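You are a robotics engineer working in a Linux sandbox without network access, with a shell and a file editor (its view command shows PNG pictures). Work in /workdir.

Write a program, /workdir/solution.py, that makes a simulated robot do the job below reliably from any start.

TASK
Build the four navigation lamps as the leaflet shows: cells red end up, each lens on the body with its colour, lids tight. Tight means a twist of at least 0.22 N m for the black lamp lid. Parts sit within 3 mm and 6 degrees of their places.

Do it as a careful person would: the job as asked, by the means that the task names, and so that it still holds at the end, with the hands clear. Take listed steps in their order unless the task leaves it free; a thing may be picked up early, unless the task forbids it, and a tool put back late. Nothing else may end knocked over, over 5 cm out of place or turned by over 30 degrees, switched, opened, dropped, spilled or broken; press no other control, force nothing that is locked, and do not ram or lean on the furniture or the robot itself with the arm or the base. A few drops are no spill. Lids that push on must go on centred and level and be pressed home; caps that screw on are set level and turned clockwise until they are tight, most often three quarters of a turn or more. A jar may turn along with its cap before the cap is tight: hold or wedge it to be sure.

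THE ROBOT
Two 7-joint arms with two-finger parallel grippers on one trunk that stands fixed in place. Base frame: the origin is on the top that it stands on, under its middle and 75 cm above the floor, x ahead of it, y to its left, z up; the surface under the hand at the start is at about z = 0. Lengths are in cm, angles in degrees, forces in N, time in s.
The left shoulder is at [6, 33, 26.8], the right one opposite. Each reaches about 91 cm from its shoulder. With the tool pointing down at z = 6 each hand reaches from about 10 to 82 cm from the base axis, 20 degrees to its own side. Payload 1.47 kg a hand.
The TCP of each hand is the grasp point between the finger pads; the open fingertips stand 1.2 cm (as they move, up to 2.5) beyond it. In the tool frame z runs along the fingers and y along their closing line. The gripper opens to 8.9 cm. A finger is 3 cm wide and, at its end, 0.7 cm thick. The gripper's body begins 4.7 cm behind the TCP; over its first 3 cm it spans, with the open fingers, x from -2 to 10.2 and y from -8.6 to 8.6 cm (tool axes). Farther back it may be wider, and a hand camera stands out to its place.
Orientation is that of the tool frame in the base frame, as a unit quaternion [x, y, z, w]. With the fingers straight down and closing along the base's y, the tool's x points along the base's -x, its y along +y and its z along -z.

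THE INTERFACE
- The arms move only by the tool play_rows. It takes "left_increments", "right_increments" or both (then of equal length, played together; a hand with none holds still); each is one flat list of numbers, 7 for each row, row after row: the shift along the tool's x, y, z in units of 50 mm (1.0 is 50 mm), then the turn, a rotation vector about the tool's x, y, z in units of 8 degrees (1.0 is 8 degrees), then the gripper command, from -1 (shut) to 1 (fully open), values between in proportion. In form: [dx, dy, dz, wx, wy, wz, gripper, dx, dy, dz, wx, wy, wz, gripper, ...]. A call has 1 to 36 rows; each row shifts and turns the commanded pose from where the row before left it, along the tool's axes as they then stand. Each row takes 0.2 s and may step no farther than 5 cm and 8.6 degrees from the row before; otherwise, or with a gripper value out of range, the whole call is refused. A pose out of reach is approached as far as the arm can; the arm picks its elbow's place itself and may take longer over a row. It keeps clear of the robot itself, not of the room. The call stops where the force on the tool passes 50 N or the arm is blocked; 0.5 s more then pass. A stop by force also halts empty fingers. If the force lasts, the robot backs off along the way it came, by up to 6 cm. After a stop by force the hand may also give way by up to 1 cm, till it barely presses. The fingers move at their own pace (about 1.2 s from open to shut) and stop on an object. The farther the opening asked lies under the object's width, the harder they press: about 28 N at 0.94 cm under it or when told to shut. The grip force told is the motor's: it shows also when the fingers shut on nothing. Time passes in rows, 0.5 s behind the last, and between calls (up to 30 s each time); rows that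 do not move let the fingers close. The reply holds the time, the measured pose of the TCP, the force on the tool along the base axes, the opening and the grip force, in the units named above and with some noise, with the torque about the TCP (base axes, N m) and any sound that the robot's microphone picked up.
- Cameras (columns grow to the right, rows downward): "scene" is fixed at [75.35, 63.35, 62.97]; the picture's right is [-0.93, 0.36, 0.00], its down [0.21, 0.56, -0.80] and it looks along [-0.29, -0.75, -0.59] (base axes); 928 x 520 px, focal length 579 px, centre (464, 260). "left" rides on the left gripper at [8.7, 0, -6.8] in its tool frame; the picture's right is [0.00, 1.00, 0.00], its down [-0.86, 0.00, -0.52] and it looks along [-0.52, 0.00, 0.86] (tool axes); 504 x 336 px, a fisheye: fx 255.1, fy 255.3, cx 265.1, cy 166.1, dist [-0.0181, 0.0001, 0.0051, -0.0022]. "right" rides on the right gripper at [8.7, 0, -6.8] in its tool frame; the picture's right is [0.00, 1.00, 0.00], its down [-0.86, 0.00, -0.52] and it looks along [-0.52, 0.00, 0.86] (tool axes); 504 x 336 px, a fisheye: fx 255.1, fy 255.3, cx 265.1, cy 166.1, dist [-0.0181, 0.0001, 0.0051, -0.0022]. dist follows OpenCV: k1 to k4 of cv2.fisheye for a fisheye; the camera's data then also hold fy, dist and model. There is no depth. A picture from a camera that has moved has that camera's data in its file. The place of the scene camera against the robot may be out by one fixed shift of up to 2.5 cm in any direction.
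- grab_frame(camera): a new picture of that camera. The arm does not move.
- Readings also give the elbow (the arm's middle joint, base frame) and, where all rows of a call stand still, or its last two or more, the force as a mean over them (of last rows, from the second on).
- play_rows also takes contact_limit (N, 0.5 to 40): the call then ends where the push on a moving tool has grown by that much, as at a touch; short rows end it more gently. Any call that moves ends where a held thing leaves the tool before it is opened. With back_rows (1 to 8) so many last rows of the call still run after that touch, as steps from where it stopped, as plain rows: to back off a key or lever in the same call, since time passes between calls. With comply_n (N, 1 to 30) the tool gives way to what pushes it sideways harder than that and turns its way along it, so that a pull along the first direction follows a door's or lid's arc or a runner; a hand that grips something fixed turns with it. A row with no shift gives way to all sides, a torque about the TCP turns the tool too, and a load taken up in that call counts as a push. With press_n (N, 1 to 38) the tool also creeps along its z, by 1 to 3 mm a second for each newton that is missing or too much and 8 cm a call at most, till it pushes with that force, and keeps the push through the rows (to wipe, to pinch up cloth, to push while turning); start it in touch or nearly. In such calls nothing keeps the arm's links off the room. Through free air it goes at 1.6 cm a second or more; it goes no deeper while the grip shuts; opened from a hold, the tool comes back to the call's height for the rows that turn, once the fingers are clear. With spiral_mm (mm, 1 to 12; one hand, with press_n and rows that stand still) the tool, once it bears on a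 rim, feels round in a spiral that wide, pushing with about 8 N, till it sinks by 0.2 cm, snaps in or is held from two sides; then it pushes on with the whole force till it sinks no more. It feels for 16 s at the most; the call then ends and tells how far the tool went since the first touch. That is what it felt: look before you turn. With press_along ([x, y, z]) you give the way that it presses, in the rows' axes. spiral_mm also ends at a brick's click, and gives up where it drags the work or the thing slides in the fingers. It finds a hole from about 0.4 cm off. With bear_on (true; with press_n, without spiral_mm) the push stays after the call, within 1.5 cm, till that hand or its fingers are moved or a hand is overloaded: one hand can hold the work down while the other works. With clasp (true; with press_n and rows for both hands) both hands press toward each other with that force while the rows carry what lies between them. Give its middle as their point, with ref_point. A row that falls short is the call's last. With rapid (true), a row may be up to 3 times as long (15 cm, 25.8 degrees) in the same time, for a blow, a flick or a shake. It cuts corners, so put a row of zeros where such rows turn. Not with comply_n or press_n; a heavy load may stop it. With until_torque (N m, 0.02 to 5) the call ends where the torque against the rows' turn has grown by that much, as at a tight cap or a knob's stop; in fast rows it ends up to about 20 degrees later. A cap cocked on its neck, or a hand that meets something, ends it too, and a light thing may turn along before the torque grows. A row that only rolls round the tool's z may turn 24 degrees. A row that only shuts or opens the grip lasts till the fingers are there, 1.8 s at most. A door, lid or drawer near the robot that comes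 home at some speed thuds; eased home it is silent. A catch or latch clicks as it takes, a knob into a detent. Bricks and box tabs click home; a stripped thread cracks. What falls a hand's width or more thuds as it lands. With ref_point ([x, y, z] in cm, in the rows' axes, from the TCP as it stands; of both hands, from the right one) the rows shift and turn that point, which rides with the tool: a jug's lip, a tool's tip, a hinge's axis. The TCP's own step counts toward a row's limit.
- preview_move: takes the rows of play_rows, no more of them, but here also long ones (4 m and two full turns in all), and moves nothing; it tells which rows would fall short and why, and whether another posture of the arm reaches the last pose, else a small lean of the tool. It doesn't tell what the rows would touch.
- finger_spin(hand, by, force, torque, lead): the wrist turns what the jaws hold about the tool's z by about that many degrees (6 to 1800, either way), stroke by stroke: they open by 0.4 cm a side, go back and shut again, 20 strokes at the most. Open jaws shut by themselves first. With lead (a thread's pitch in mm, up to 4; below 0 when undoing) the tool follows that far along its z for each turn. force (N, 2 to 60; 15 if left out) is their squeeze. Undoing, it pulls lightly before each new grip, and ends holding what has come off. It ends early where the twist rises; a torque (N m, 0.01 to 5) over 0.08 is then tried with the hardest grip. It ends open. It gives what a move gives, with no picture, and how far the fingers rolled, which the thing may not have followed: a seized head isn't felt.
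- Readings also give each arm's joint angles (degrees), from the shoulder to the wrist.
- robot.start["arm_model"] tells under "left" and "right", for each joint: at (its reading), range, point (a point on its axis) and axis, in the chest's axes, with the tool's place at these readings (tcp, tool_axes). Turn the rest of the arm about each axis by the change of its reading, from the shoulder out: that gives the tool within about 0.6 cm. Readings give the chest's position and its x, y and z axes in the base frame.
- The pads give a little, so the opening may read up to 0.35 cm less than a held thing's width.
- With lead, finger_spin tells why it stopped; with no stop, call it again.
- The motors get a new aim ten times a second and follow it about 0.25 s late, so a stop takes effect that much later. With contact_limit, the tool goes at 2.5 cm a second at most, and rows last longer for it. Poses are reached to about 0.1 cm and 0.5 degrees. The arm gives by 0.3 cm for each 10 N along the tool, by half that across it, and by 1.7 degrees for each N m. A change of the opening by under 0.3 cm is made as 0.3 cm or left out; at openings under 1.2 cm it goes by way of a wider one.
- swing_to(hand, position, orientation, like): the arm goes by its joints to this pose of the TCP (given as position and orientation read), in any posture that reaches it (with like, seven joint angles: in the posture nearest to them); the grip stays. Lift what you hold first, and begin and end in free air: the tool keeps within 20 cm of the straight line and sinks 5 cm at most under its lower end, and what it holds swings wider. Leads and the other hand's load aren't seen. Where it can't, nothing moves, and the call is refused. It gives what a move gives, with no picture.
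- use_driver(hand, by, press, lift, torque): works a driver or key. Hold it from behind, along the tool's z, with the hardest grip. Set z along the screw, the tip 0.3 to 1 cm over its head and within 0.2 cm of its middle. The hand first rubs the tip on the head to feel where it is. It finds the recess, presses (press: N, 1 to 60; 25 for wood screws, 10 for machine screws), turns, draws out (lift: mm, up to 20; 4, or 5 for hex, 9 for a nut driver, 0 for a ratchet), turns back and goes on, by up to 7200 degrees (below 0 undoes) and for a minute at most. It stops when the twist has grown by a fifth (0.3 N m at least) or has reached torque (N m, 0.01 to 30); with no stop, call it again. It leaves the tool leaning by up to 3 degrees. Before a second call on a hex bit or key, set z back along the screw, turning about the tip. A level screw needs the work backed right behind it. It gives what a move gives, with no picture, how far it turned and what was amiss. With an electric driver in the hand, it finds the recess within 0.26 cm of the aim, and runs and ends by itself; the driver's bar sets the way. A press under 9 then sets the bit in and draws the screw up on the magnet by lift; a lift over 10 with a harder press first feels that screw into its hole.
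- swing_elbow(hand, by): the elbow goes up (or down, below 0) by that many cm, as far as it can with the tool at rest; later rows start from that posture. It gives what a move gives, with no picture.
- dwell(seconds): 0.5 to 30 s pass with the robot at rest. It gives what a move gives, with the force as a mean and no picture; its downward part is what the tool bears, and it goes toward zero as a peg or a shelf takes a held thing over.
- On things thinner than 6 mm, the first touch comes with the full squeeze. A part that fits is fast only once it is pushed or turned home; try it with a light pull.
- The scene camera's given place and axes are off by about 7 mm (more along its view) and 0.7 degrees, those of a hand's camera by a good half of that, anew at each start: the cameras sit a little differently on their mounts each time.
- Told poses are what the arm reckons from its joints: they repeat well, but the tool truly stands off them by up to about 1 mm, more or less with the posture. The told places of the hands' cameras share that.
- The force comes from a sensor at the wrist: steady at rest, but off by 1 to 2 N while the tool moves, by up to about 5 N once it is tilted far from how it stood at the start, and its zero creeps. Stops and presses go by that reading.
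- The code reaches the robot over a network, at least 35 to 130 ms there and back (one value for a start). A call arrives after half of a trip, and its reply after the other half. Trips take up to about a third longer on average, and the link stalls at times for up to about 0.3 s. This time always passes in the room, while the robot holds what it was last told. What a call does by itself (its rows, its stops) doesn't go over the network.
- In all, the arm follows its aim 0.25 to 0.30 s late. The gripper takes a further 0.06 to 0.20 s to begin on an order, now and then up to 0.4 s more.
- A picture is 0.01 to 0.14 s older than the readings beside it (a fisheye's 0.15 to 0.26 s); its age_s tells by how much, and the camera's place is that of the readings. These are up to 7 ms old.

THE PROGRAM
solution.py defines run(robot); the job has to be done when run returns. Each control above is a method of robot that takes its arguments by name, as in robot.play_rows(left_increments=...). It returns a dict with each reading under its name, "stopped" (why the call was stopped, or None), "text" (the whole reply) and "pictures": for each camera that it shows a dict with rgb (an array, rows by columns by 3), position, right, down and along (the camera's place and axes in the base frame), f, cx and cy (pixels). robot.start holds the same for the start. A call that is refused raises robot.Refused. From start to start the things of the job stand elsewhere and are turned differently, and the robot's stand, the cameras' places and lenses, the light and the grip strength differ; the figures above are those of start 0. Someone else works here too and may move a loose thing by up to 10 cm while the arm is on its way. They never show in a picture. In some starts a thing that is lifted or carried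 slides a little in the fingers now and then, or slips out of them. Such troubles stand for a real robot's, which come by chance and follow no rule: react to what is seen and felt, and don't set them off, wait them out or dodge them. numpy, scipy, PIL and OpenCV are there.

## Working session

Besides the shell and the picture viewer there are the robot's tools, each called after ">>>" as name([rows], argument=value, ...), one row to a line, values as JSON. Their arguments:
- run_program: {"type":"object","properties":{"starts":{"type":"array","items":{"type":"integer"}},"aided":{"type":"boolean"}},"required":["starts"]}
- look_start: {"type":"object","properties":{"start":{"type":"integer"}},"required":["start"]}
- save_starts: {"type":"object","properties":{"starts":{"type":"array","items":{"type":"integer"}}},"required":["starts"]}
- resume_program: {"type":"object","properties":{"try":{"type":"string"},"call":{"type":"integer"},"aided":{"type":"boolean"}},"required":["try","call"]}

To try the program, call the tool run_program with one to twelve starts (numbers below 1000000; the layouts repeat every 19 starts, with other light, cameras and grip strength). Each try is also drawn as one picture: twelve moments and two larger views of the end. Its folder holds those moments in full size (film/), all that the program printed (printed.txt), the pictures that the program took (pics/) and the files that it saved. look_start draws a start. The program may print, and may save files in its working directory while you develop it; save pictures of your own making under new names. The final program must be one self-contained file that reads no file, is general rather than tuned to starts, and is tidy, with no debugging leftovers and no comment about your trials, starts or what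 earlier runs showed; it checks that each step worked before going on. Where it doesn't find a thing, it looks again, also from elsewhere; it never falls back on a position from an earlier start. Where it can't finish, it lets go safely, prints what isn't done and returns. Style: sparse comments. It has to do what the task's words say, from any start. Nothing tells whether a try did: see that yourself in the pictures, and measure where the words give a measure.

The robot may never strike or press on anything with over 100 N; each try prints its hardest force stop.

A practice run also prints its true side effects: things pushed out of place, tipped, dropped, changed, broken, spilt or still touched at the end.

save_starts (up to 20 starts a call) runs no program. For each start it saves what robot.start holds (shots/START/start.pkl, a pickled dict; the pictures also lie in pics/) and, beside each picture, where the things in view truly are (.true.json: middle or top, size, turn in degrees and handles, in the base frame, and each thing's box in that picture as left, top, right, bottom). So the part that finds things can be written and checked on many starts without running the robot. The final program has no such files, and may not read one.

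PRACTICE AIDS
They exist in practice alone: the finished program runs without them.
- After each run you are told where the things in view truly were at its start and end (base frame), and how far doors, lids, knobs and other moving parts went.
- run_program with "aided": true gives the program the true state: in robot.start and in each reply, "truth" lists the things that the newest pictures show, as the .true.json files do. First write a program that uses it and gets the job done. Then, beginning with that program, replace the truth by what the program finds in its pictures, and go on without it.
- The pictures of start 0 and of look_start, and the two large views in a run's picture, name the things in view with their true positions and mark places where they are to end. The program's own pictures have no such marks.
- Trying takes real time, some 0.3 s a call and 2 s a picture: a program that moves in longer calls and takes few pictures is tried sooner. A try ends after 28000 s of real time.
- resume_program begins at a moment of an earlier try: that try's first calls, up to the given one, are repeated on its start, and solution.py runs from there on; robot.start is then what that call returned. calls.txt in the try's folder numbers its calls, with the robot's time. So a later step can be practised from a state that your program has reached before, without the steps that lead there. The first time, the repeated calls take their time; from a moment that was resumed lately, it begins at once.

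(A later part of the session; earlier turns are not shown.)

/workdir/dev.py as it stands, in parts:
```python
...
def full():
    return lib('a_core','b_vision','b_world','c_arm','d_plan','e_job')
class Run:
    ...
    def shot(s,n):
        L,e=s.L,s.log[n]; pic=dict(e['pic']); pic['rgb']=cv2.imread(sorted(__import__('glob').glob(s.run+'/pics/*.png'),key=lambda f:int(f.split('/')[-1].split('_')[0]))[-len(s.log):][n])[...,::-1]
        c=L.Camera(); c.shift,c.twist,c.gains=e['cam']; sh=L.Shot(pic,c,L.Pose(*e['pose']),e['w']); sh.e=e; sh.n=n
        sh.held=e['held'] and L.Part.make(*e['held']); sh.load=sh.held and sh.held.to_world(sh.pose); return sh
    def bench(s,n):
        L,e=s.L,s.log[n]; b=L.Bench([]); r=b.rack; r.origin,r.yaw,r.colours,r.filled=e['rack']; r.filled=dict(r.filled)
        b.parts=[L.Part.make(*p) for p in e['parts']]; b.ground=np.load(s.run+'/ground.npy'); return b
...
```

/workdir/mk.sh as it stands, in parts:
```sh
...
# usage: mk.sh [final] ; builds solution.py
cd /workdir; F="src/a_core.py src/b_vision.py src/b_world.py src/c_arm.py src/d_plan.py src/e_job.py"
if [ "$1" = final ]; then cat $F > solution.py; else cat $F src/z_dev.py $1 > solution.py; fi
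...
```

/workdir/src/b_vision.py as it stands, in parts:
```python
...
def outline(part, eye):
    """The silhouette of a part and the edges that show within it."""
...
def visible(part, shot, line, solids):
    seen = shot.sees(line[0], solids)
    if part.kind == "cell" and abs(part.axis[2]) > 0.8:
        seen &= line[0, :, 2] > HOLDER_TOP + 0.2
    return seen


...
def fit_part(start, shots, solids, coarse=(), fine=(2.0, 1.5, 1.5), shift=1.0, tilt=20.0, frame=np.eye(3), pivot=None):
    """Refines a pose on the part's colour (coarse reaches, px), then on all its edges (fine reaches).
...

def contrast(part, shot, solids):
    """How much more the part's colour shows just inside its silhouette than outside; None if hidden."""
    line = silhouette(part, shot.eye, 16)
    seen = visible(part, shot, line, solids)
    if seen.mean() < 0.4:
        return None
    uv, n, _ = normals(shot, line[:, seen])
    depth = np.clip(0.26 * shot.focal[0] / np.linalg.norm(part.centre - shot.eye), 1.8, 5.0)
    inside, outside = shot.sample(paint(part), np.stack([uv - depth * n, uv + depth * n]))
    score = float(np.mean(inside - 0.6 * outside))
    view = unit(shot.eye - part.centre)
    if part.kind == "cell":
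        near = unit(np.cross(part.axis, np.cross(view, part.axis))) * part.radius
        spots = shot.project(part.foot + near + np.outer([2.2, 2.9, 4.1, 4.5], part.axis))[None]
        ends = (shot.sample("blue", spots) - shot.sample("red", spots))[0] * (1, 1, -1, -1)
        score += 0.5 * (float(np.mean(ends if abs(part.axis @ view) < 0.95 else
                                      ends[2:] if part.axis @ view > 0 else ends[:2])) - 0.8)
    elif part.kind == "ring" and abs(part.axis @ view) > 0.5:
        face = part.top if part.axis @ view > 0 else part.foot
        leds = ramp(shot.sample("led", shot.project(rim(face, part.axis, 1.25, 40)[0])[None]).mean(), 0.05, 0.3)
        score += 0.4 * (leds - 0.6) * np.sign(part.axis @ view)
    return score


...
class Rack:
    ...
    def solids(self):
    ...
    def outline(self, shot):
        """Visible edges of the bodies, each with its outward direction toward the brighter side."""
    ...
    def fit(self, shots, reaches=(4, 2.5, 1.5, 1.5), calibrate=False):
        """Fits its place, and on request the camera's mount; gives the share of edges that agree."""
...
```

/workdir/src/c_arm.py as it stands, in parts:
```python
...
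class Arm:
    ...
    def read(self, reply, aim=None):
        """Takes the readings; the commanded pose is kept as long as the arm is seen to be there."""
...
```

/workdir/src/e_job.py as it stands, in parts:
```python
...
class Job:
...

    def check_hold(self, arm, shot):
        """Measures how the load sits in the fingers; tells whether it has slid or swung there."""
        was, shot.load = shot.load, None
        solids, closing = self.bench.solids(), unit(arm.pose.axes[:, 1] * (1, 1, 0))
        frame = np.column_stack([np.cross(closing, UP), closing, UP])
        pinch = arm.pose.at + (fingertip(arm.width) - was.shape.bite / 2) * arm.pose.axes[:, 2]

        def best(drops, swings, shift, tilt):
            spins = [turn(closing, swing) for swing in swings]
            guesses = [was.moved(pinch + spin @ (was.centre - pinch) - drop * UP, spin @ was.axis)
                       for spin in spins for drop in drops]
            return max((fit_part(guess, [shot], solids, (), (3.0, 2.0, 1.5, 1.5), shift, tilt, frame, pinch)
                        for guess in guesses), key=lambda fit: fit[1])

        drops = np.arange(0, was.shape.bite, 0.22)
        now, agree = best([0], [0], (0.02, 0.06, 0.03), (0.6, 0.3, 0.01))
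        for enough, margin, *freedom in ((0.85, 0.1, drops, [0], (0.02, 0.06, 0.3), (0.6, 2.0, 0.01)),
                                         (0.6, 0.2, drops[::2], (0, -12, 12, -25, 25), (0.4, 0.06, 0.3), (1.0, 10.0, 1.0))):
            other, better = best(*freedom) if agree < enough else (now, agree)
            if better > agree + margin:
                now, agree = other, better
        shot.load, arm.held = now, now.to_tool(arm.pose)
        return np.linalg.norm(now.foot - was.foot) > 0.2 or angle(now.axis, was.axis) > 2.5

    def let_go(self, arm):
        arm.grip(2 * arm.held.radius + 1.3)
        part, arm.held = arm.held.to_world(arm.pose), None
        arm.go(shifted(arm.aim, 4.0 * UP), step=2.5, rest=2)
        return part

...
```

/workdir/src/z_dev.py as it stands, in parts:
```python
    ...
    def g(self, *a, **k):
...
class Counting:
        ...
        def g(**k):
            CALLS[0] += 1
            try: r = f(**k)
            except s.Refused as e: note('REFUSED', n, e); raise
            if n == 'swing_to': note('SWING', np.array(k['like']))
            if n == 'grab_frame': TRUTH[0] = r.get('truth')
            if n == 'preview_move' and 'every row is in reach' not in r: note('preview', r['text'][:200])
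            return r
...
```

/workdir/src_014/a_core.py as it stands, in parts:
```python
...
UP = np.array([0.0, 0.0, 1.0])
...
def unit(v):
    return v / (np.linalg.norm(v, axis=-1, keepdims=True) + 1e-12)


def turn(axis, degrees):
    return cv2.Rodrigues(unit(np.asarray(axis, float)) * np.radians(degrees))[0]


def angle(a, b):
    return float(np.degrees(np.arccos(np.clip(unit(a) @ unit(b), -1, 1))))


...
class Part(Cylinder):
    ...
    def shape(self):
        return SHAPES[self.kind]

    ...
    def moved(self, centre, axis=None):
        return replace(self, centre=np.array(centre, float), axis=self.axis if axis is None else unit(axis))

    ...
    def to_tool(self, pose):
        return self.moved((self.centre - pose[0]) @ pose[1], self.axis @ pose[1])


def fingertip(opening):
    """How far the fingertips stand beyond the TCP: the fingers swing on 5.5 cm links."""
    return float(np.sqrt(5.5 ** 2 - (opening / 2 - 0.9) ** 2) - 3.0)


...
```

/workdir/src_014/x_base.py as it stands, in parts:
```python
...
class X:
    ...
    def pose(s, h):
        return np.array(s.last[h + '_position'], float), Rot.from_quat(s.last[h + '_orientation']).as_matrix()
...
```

View /tmp/t.png

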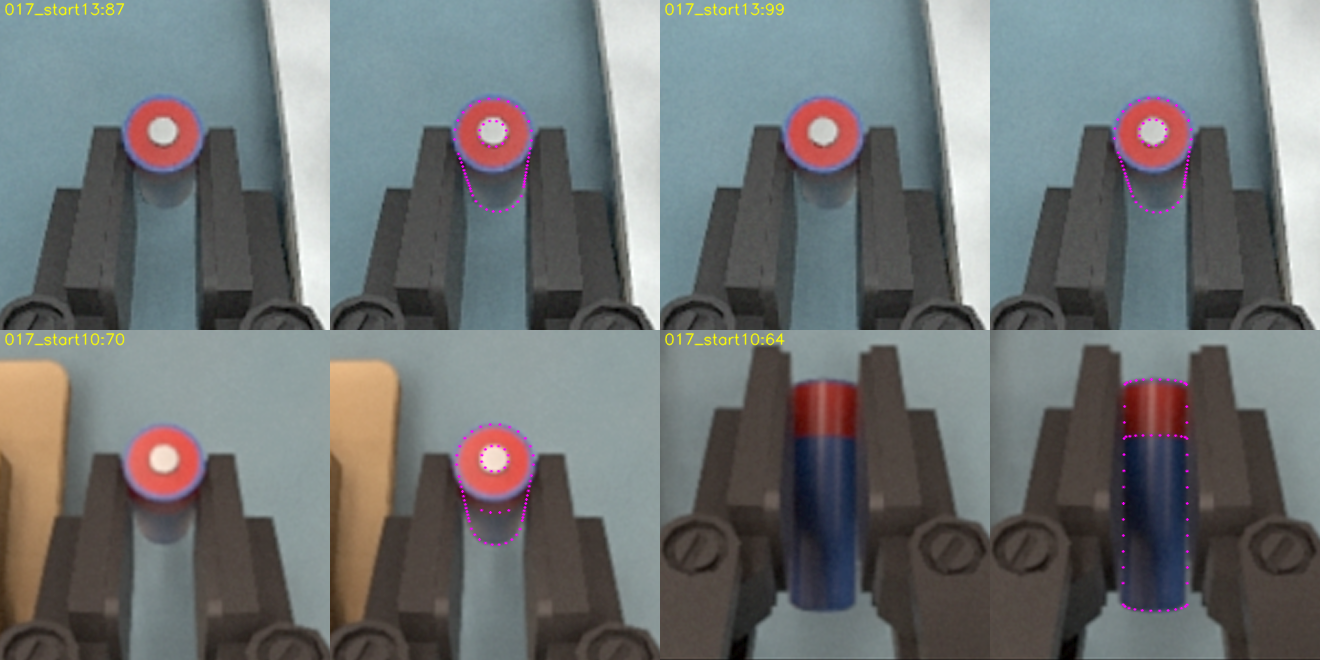

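```bash
cd /workdir && python - <<'E'
p='src/e_job.py'; s=open(p).read()
def sub(a,b,new):
    global s
    i=s.index(a); j=s.index(b,i) if b else len(s); s=s[:i]+new+s[j:]
sub('    def check_hold','    def let_go','''    def check_hold(self, arm, shot):
        """Measures how the load sits in the fingers; tells whether it has slid or swung there."""
        was, shot.load = shot.load, None
        now = shot.load = fit_load(was, shot, self.bench.solids())
        arm.held = now.to_tool(arm.pose)
        return np.linalg.norm(now.foot - was.foot) > 0.25 or angle(now.axis, was.axis) > 3

''')
open(p,'w').write(s)
p='src/b_vision.py'; s=open(p).read()
s=s.replace('''def contrast(part''','''def fit_load(was, shot, solids):
    """The pose of the part in the hand: about as it was, unless one that has slid down or swung fits much better."""
    at, axes = shot.pose
    closing = unit(axes[:, 1] * (1, 1, 0))
    frame = np.column_stack([np.cross(closing, UP), closing, UP])
    pinch = at + (fingertip(2 * was.radius) - was.shape.bite / 2) * axes[:, 2]

    def edges(part):
        return max(visible(part, shot, outline(part, shot.eye), ()).sum(), 1)

    def fits(drops, swings, shift, tilt):
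        for drop, swing in itertools.product(drops, swings):
            spin = turn(closing, swing)
            guess = was.moved(pinch + spin @ (was.centre - pinch) - drop * UP, spin @ was.axis)
            part, agree = fit_part(guess, [shot], solids, (), (3.0, 2.0, 1.5, 1.5), shift, tilt, frame, pinch)
            yield part, agree * min(edges(part) / edges(was), 1) - angle(part.axis, was.axis) / 200

    drops = np.arange(0, was.shape.bite, 0.22)
    now, agree = next(fits([0], [0], (0.02, 0.06, 0.03), (0.6, 0.3, 0.01)))
    for enough, margin, *freedom in ((0.85, 0.1, drops, [0], (0.02, 0.06, 0.3), (0.6, 2.0, 0.01)),
                                     (0.6, 0.2, drops[::2], (0, -12, 12, -25, 25), (0.4, 0.06, 0.3), (1.0, 10.0, 1.0))):
        if agree < enough:
            other, better = max(fits(*freedom), key=lambda fit: fit[1])
            if better > agree + margin:
                now, agree = other, better
    return now


def contrast(part''')
open(p,'w').write(s)
E
cat > hold_t.py <<'E'
import sys,glob; from dev import *
L=full(); np.set_printoptions(precision=2,suppress=True,linewidth=150); E={}
for run in sorted(glob.glob('runs/%s_start*'%sys.argv[1])):
    R=Run(L,run); g=R.log
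    for n in range(3,len(g)):
        if g[n]['held'] and g[n]['tag'] in ('line_up','set_down') and not g[n-1]['held']:
            s=R.shot(n); b=R.bench(n); was=s.load; s.load=None; now=L.fit_load(was,s,b.solids())
            T=[t for t in g[n]['truth'] if was.kind in t['name'] and 'board' not in t['name']]
            t=min(T,key=lambda t:np.linalg.norm(t['centre']-now.centre)) if T else None
            c=np.array(t['centre'])-(0,0,{'lid':.3,'cell':.05,'ring':.05}.get(was.kind,0)) if t else np.zeros(3)
            F=np.c_[s.pose.axes[:,0],s.pose.axes[:,1],L.UP]
            ok=np.linalg.norm(c-now.centre)<2
            if ok and abs(s.pose.axes[2,2])>.99: E.setdefault(was.kind,[]).append(np.r_[(was.centre-c)@F,(now.centre-c)@F])
            if np.linalg.norm(now.foot-was.foot)>.2 or L.angle(now.axis,was.axis)>2.5 or (ok and np.linalg.norm(c-now.centre)>.28):
                print(run[14:],n,was.kind,'moved',(now.centre-was.centre)@F,'%.0f'%L.angle(now.axis,was.axis),'true',(c-was.centre)@F if ok else None,t and t['tilt'])
for k,v in E.items(): v=np.array(v); v=v[abs(v[:,2]-np.median(v[:,2]))<.25]; print(k,len(v),'mean',v.mean(0),'sd',v.std(0))
E
python hold_t.py 017
```

```text
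10 30 cell moved [-0.1   0.04 -0.7 ] 2 true [-0.07  0.05 -0.68] 2
12 109 lid moved [-0.    0.08 -0.4 ] 1 true None None
13 52 cell moved [0.22 0.04 0.32] 2 true [-0.01  0.13  0.13] 2
13 87 cell moved [-0.28 -0.01 -0.04] 12 true [-0.07  0.06 -0.04] 0
16 61 cell moved [-0.08  0.06 -0.7 ] 2 true [-0.17  0.13 -0.69] 3
6 49 cell moved [-0.02 -0.04  0.18] 1 true [ 0.04 -0.11  0.04] 2
6 111 lid moved [-0.14  0.07 -0.13] 1 true None None
6 127 lid moved [-0.18  0.05 -0.08] 1 true None None
7 51 cell moved [-0.03  0.07  0.19] 1 true [-0.06 -0.01  0.14] 0
8 136 lid moved [ 0.01 -0.04 -0.35] 2 true None None
cell 100 mean [ 0.02 -0.01 -0.02  0.01  0.02  0.03] sd [0.07 0.06 0.07 0.07 0.07 0.08]
ring 39 mean [ 0.03 -0.01  0.05  0.02 -0.01  0.04] sd [0.06 0.05 0.05 0.06 0.08 0.05]
lens 32 mean [ 0.03 -0.01  0.04  0.03 -0.02  0.03] sd [0.06 0.05 0.07 0.06 0.08 0.07]
```

```bash
cd /workdir && ls && wc -l src/* && cat mk.sh && cat src/a_core.py
```

```text
cmap.py
conf_t.py
conf_v.py
cover.py
dbg.py
det.py
dev.py
dims.py
dims2.py
err_t.py
ev.py
fit1.py
g1.py
g2.py
grip.py
hold_t.py
hv.py
ik_t.py
mk.sh
mont.py
ms.py
pics
plan_t.py
pos_t.py
prof.py
runs
sh.py
shape_t.py
shots
solution.py
src
src_014
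start0
stats.py
v
  188 src/a_core.py
  452 src/b_vision.py
  177 src/b_world.py
  201 src/c_arm.py
  164 src/d_plan.py
  425 src/e_job.py
   20 src/x1.py
   23 src/x2.py
   14 src/x3.py
   44 src/x4.py
   31 src/x5.py
   20 src/x6.py
   23 src/x7.py
   35 src/x8.py
   10 src/x9.py
   45 src/x_base.py
   82 src/z_dev.py
 1954 total
#!/bin/sh
# usage: mk.sh [final] ; builds solution.py
cd /workdir; F="src/a_core.py src/b_vision.py src/b_world.py src/c_arm.py src/d_plan.py src/e_job.py"
if [ "$1" = final ]; then cat $F > solution.py; else cat $F src/z_dev.py $1 > solution.py; fi
python -c "import solution" && rm -rf __pycache__
"""Builds the four navigation lamps in the leaflet's order: cells, LED rings, lenses, lids.

Lengths are in cm and angles in degrees. Everything is located with the hand cameras, by fitting
the outlines of cylinders to the pictures; each camera's mount is calibrated on the lamp rack.
"""
import heapq
import itertools
from collections import namedtuple
from dataclasses import dataclass, replace
from functools import lru_cache

import cv2
import numpy as np
from scipy.ndimage import gaussian_filter1d, maximum_filter
from scipy.spatial.transform import Rotation

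UP = np.array([0.0, 0.0, 1.0])
COLOURS = ("red", "green", "yellow", "white")

# seat: height of its foot in the lamp; entry: height at which its foot first meets the lamp;
# bite: how far below its top the fingertips take it; marks: circles on its top (radius, rise).
Shape = namedtuple("Shape", "radius height seat entry bite marks")
SHAPES = {
    "cell": Shape(0.68, 4.88, 2.0, 5.6, 0.95, ((0.24, 0.09),)),
    "ring": Shape(1.89, 1.20, 7.0, 11.0, 0.95, ((0.34, 0.0),)),
    "lens": Shape(2.58, 4.60, 5.2, 5.6, 2.40, ((2.18, -0.08),)),
    "lid": Shape(2.70, 1.20, 9.8, 11.0, 1.00, ()),
}
STOCK = [("lens", colour, 1) for colour in COLOURS] + [("lid", "black", 4), ("ring", "white", 4), ("cell", "blue", 8)]
CELL_RED_FROM = 3.7
BOARD_TOP, HOLDER_TOP, PLATE_TOP = 0.9, 2.4, 1.0

HOLDER_PITCH, HOLDER_RIM = 5.0, 2.6
LEAFLET_SLOPE, LEAFLET_TOP = 1.8, 27.0
STEP = 0.25
GRID = np.stack(np.meshgrid(np.arange(10, 86, STEP), np.arange(-66, 66, STEP), [0.0], indexing="ij"), -1)[:, :, 0]


def unit(v):
    return v / (np.linalg.norm(v, axis=-1, keepdims=True) + 1e-12)


def turn(axis, degrees):
    return cv2.Rodrigues(unit(np.asarray(axis, float)) * np.radians(degrees))[0]


def angle(a, b):
    return float(np.degrees(np.arccos(np.clip(unit(a) @ unit(b), -1, 1))))


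def tipping(a, b):
    """The least rotation that takes direction a to direction b."""
    axis = np.cross(a, b)
    return turn(axis if np.linalg.norm(axis) > 1e-9 else across(a)[0], angle(a, b))


def across(axis):
    u = unit(np.cross(axis, UP if abs(axis[2]) < 0.9 else (0.0, 1.0, 0.0)))
    return u, np.cross(axis, u)


def heading(degrees):
    return np.array([np.cos(np.radians(degrees)), np.sin(np.radians(degrees)), 0.0])


def ramp(x, low, high):
    return np.clip((x - low) / (high - low), 0, 1)


def radials(axis, count):
    u, v = across(axis)
    t = (np.arange(count) + 0.5) * 2 * np.pi / count
    return np.outer(np.cos(t), u) + np.outer(np.sin(t), v)


@dataclass
class Cylinder:
    centre: np.ndarray
    axis: np.ndarray
    radius: float
    height: float

    @property
    def top(self):
        return self.centre + self.axis * self.height / 2

    @property
    def foot(self):
        return self.centre - self.axis * self.height / 2

    @property
    def drop(self):
        """How far it reaches below its centre."""
        up = min(1.0, abs(self.axis[2]))
        return up * self.height / 2 + np.sqrt(1 - up * up) * self.radius

    def rims(self, count=20):
        out = self.radius * radials(self.axis, count)
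        return np.concatenate([self.foot + out, self.top + out])

    def distance(self, points):
        d = points - self.centre
        along = d @ self.axis
        out = np.sqrt(np.maximum((d * d).sum(-1) - along ** 2, 0)) - self.radius
        past = np.abs(along) - self.height / 2
        return np.hypot(np.maximum(out, 0), np.maximum(past, 0)) + np.minimum(np.maximum(out, past), 0)

    def hides(self, points, eye, margin):
        o, d = points - self.centre, eye - points
        oa, da = o @ self.axis, d @ self.axis + 1e-9
        a = (d * d).sum(-1) - da ** 2 + 1e-9
        b = (o * d).sum(-1) - oa * da
        disc = b * b - a * ((o * o).sum(-1) - oa ** 2 - (self.radius + margin) ** 2)
        root = np.sqrt(np.maximum(disc, 0))
        half = self.height / 2 + margin
        t0, t1 = (-half - oa) / da, (half - oa) / da
        enter = np.maximum(np.maximum((-b - root) / a, np.minimum(t0, t1)), 0)
        leave = np.minimum(np.minimum((-b + root) / a, np.maximum(t0, t1)), 1)
        return (disc > 0) & (enter < leave)


def column(xy, radius, z0, z1):
    return Cylinder(np.array([xy[0], xy[1], (z0 + z1) / 2]), UP, radius, z1 - z0)


@dataclass(eq=False)
class Part(Cylinder):
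    """A loose part; its axis points to the end that is up in the finished lamp."""
    kind: str
    colour: str
    __eq__, __hash__ = object.__eq__, object.__hash__

    @staticmethod
    def make(kind, colour, centre, axis=UP):
        shape = SHAPES[kind]
        return Part(np.array(centre, float), np.array(axis, float), shape.radius, shape.height, kind, colour)

    @property
    def shape(self):
        return SHAPES[self.kind]

    @property
    def name(self):
        return f"{self.colour} lens" if self.kind == "lens" else self.kind

    def moved(self, centre, axis=None):
        return replace(self, centre=np.array(centre, float), axis=self.axis if axis is None else unit(axis))

    def to_world(self, pose):
        return self.moved(pose[0] + pose[1] @ self.centre, pose[1] @ self.axis)

    def to_tool(self, pose):
        return self.moved((self.centre - pose[0]) @ pose[1], self.axis @ pose[1])


def fingertip(opening):
    """How far the fingertips stand beyond the TCP: the fingers swing on 5.5 cm links."""
    return float(np.sqrt(5.5 ** 2 - (opening / 2 - 0.9) ** 2) - 3.0)


def finger_boxes(opening):
    """Boxes (low corner, high corner) round both fingers, in the tool frame."""
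    t, y = fingertip(opening), opening / 2
    one = np.array([[[-1.5, y, t - 1.4], [1.5, y + 0.75, t]],
                    [[-1.5, y, t - 4.0], [1.5, y + 1.2, t - 1.4]],
                    [[-1.6, y + 0.1, t - 6.2], [1.6, y + 2.6, t - 3.9]],
                    [[-1.2, y + 1.0, -8.5], [1.2, y + 4.2, t - 5.6]]])
    return np.concatenate([one, np.sort(one * (1, -1, 1), axis=1)])


HAND_BOXES = np.array([[[-2.1, -4.5, -8.0], [2.1, 4.5, -4.7]],
                       [[-3.8, -5.0, -15.0], [3.8, 5.0, -8.0]],
                       [[-5.9, -1.9, -11.8], [-3.8, 1.9, -7.4]],
                       [[7.0, -1.7, -9.2], [10.6, 1.7, -4.7]],
                       [[3.8, -0.8, -13.5], [8.0, 0.8, -8.5]],
                       [[-4.6, -4.6, -29.0], [4.6, 4.6, -15.0]]])


@lru_cache(maxsize=None)
def hand_points(opening):
    """Points all over the outside of the hand, in the tool frame."""
    points = []
    for boxes, gap in ((finger_boxes(opening), 0.6), (HAND_BOXES + [[-0.4], [0.4]], 1.4)):
        for low, high in boxes:
            lattice = np.meshgrid(*[np.linspace(a, b, int((b - a) / gap) + 2) for a, b in zip(low, high)])
            lattice = np.stack(lattice, -1).reshape(-1, 3)
            points.append(lattice[((lattice == low) | (lattice == high)).any(1)])
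    return np.concatenate(points)
```

```bash
cd /workdir && cat src/c_arm.py
```

```text
# ---------------------------------------------------------------- the arms

Pose = namedtuple("Pose", "at axes")
DOWN = np.diag([-1.0, 1.0, -1.0])
WIDE = 8.9
WRIST_BACK, WRIST_SIDE = 24.7, 7.6
HOPELESS = 100.0
# Within these angles of the first joint, the shoulder's housing is turned away from the table's things.
FIRST_JOINT = {"left": (-70, 62), "right": (0, 110)}


def pointing_down(at, yaw, pitch=0.0):
    """At yaw 180 the camera is on the far side; a positive pitch leans the fingers toward it."""
    return Pose(np.array(at, float), turn(UP, yaw) @ DOWN @ turn((0, 1, 0), pitch))


def shifted(pose, by):
    return Pose(pose.at + by, pose.axes)


def at_height(pose, z):
    return shifted(pose, (z - pose.at[2]) * UP)


def wrapped(degrees):
    return (degrees + 180) % 360 - 180


def swing_and_yaw(axes):
    swing = tipping(-UP, axes[:, 2])
    flat = swing.T @ axes @ DOWN
    return cv2.Rodrigues(swing)[0].ravel(), np.degrees(np.arctan2(flat[1, 0], flat[0, 0]))


class Linkage:
    """The joints of one arm. It has one to spare, so the elbow can swivel while the tool stands still."""

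    def __init__(self, model, first_range):
        self.points, self.axes, self.zero, self.tcp = (np.array(model[key]) for key in ("point", "axis", "at", "tcp"))
        self.first_range = first_range

    def lay_out(self, joints):
        """The Jacobian, and how far the elbow leans out of the upright plane through shoulder and wrist."""
        spin, shift, points, axes = np.eye(3), np.zeros(3), [], []
        for point, axis, change in zip(self.points, self.axes, joints - self.zero):
            points.append(shift + spin @ point)
            axes.append(spin @ axis)
            step = turn(axes[-1], change)
            spin, shift = step @ spin, points[-1] + step @ (shift - points[-1])
        out, elbow = unit(points[5] - points[1]), points[3] - points[1]
        side = unit(np.cross(UP, out))
        lean = np.degrees(np.arctan2(elbow @ side, elbow @ np.cross(out, side)))
        return np.vstack([np.cross(axes, shift + spin @ self.tcp - points).T, np.transpose(axes)]), lean

    def discomfort(self, joints, poses):
        """A cost for following the poses from these joint angles, with the least motion as the arm does."""
        worst, (low, high) = 0.0, self.first_range
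        for a, b in zip(poses, poses[1:]):
            step = np.r_[b.at - a.at, cv2.Rodrigues(b.axes @ a.axes.T)[0].ravel()]
            change = 0.0
            for _ in range(2):
                jacobian, lean = self.lay_out(joints + change / 2)
                change = np.degrees(jacobian.T @ np.linalg.solve(jacobian @ jacobian.T + 1e-3 * np.eye(6), step))
            joints = joints + change
            worst = max(worst, abs(lean) / 20 + max(abs(lean) - 40, 0) / 10 + max(low - joints[0], joints[0] - high, 0) / 3)
        return worst

    def swivel(self, joints, sign, count):
        """Joint angles with the same pose of the tool, ever farther one way round."""
        way = sign * np.linalg.svd(self.lay_out(joints)[0])[2][-1]
        for _ in range(count):
            for _ in range(2):
                null = np.linalg.svd(self.lay_out(joints + 6 * way)[0])[2][-1]
                way = null * np.sign(null @ way)
            joints = joints + 12 * way
            yield joints


class Arm:
    def __init__(self, robot, side):
        self.robot, self.side, self.sign = robot, side, 1 if side == "left" else -1
        self.linkage = Linkage(robot.start["arm_model"][side], FIRST_JOINT[side])
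        self.shoulder = self.linkage.points[1] + robot.start["chest position"]
        self.camera, self.opening, self.held, self.taken_at = Camera(), WIDE, None, None
        self.read(robot.start)

    def read(self, reply, aim=None):
        """Takes the readings; the commanded pose is kept as long as the arm is seen to be there."""
        side = self.side
        self.pose = Pose(np.array(reply[side + "_position"], float),
                         Rotation.from_quat(reply[side + "_orientation"]).as_matrix())
        self.width, self.force = reply[side + "_gripper_width"], np.array(reply[side + "_contact_force"])
        self.joints = np.array(reply[side + "_joint angles"])
        self.stopped, self.reply = reply["stopped"], reply
        there = (aim is not None and not self.stopped and np.linalg.norm(aim.at - self.pose.at) < 0.3
                 and np.trace(aim.axes.T @ self.pose.axes) > 2.9988)
        self.aim = aim if there else self.pose
        return there

    def azimuth(self, pose):
        d = pose.at - WRIST_BACK * pose.axes[:, 2] - self.shoulder
        return np.degrees(np.arctan2(d[1], d[0]))

    def bearing(self, pose):
        """How far the wrist is rolled from the middle of its range, anticlockwise from above."""
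        return wrapped(swing_and_yaw(pose.axes)[1] - self.azimuth(pose) - 180)

    def facing(self, at, bearing=0.0, pitch=0.0):
        return pointing_down(at, self.azimuth(Pose(np.array(at, float), DOWN)) + 180 + bearing, pitch)

    def stretch(self, pose):
        """A cost that grows as the wrist gets too near to the shoulder or too far from it."""
        along = pose.axes[:, 2]
        d = pose.at - WRIST_BACK * along - self.shoulder
        reach = np.linalg.norm(d - WRIST_SIDE * unit(d - (d @ along) * along))
        return max(reach - 60, 0) + max(20 - reach, 0) + HOPELESS * (not 13.5 < reach < 64.0)

    def strain(self, pose):
        roll = abs(self.bearing(pose))
        return self.stretch(pose) + roll / 200 + max(roll - 115, 0) / 10 + HOPELESS * (roll > 160)

    def postures(self, goals):
        """The postures to swivel through so as to pass the goals in comfort; none if the present one will do."""
        poses, ways = self.path(goals, 8.0, 20.0), []
        now = self.linkage.discomfort(self.joints, poses)
        if now < 2.2:
            return []
        for sign in (-1, 1):
            track = list(self.linkage.swivel(self.joints, sign, 20))
            ways += [(self.linkage.discomfort(track[i], poses) + i / 20, track[i::-3][::-1]) for i in range(1, 20, 2)]
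        cost, way = min(ways, key=lambda w: w[0])
        return way if cost < now - 0.6 else []

    def swing(self, joints):
        pose = dict(position=self.aim.at.tolist(), orientation=Rotation.from_matrix(self.aim.axes).as_quat().tolist())
        try:
            self.read(self.robot.swing_to(hand=self.side, like=joints.tolist(), **pose), self.aim)
        except self.robot.Refused:
            pass

    def path(self, goals, step=4.8, roll=8.2):
        """Poses in steps along straight lines through the goals, rolling within the wrist's range."""
        poses = [self.aim]
        bearing = self.sign * self.joints[6]
        bearing += wrapped(self.bearing(self.aim) - bearing)
        for goal in goals:
            start = poses[-1]
            (swing, yaw), end = swing_and_yaw(start.axes), swing_and_yaw(goal.axes)[0]
            spin = self.bearing(goal) - bearing + wrapped(self.azimuth(goal) - self.azimuth(start))
            bearing = self.bearing(goal)
            turning = np.hypot(1.1 * abs(spin), np.degrees(np.linalg.norm(end - swing)))
            turning += 0.5 * abs(spin) * min(np.linalg.norm(np.cross(swing, end)), 1.0)
            count = int(max(np.linalg.norm(goal.at - start.at) / step, turning / roll)) + 1
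            for t in np.arange(1, count + 1) / count:
                axes = cv2.Rodrigues(swing + t * (end - swing))[0] @ turn(UP, yaw + t * spin) @ DOWN
                poses.append(Pose(start.at + t * (goal.at - start.at), axes))
        return poses

    def row(self, shift=(0, 0, 0), spin=(0, 0, 0)):
        grip = np.clip(self.opening / 4.46 - 1, -1, 1)
        return [float(v) for v in (*np.divide(shift, 5), *np.divide(spin, 8), grip)]

    def rows(self, poses):
        return [self.row((b.at - a.at) @ a.axes, np.degrees(Rotation.from_matrix(a.axes.T @ b.axes).as_rotvec()))
                for a, b in zip(poses, poses[1:])]

    def play(self, rows, aim=None, **options):
        return self.read(self.robot.play_rows(**{self.side + "_increments": sum(rows, [])}, **options), aim)

    def go(self, *goals, step=4.8, rest=0, **options):
        """Moves through the goals; tells whether it got there."""
        poses = self.path(goals, step)
        poses += poses[-1:] * rest
        for i in range(0, len(poses) - 1, 36):
            there = self.play(self.rows(poses[i:i + 37]), poses[i:i + 37][-1], **options)
            if self.stopped:
                break
        return there

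    def roll(self, by):
        """Turns the downward hand quickly, anticlockwise from above."""
        count = int(abs(by) / 23) + 1
        self.play([self.row(spin=(0, 0, -by / count))] * count, Pose(self.aim.at, turn(UP, by) @ self.aim.axes))

    def reaches(self, *goals):
        rows = self.rows(self.path(goals, 25.0, 40.0))
        try:
            return "every row is in reach" in self.robot.preview_move(**{self.side + "_increments": sum(rows, [])})
        except self.robot.Refused:
            return False

    def grip(self, opening):
        self.opening = opening
        self.play([self.row()], self.aim)

    def look(self):
        shot = Shot(self.robot.grab_frame(camera=self.side)["pictures"][self.side], self.camera, self.pose, self.width)
        shot.load = self.held and self.held.to_world(self.pose)
        return shot
```

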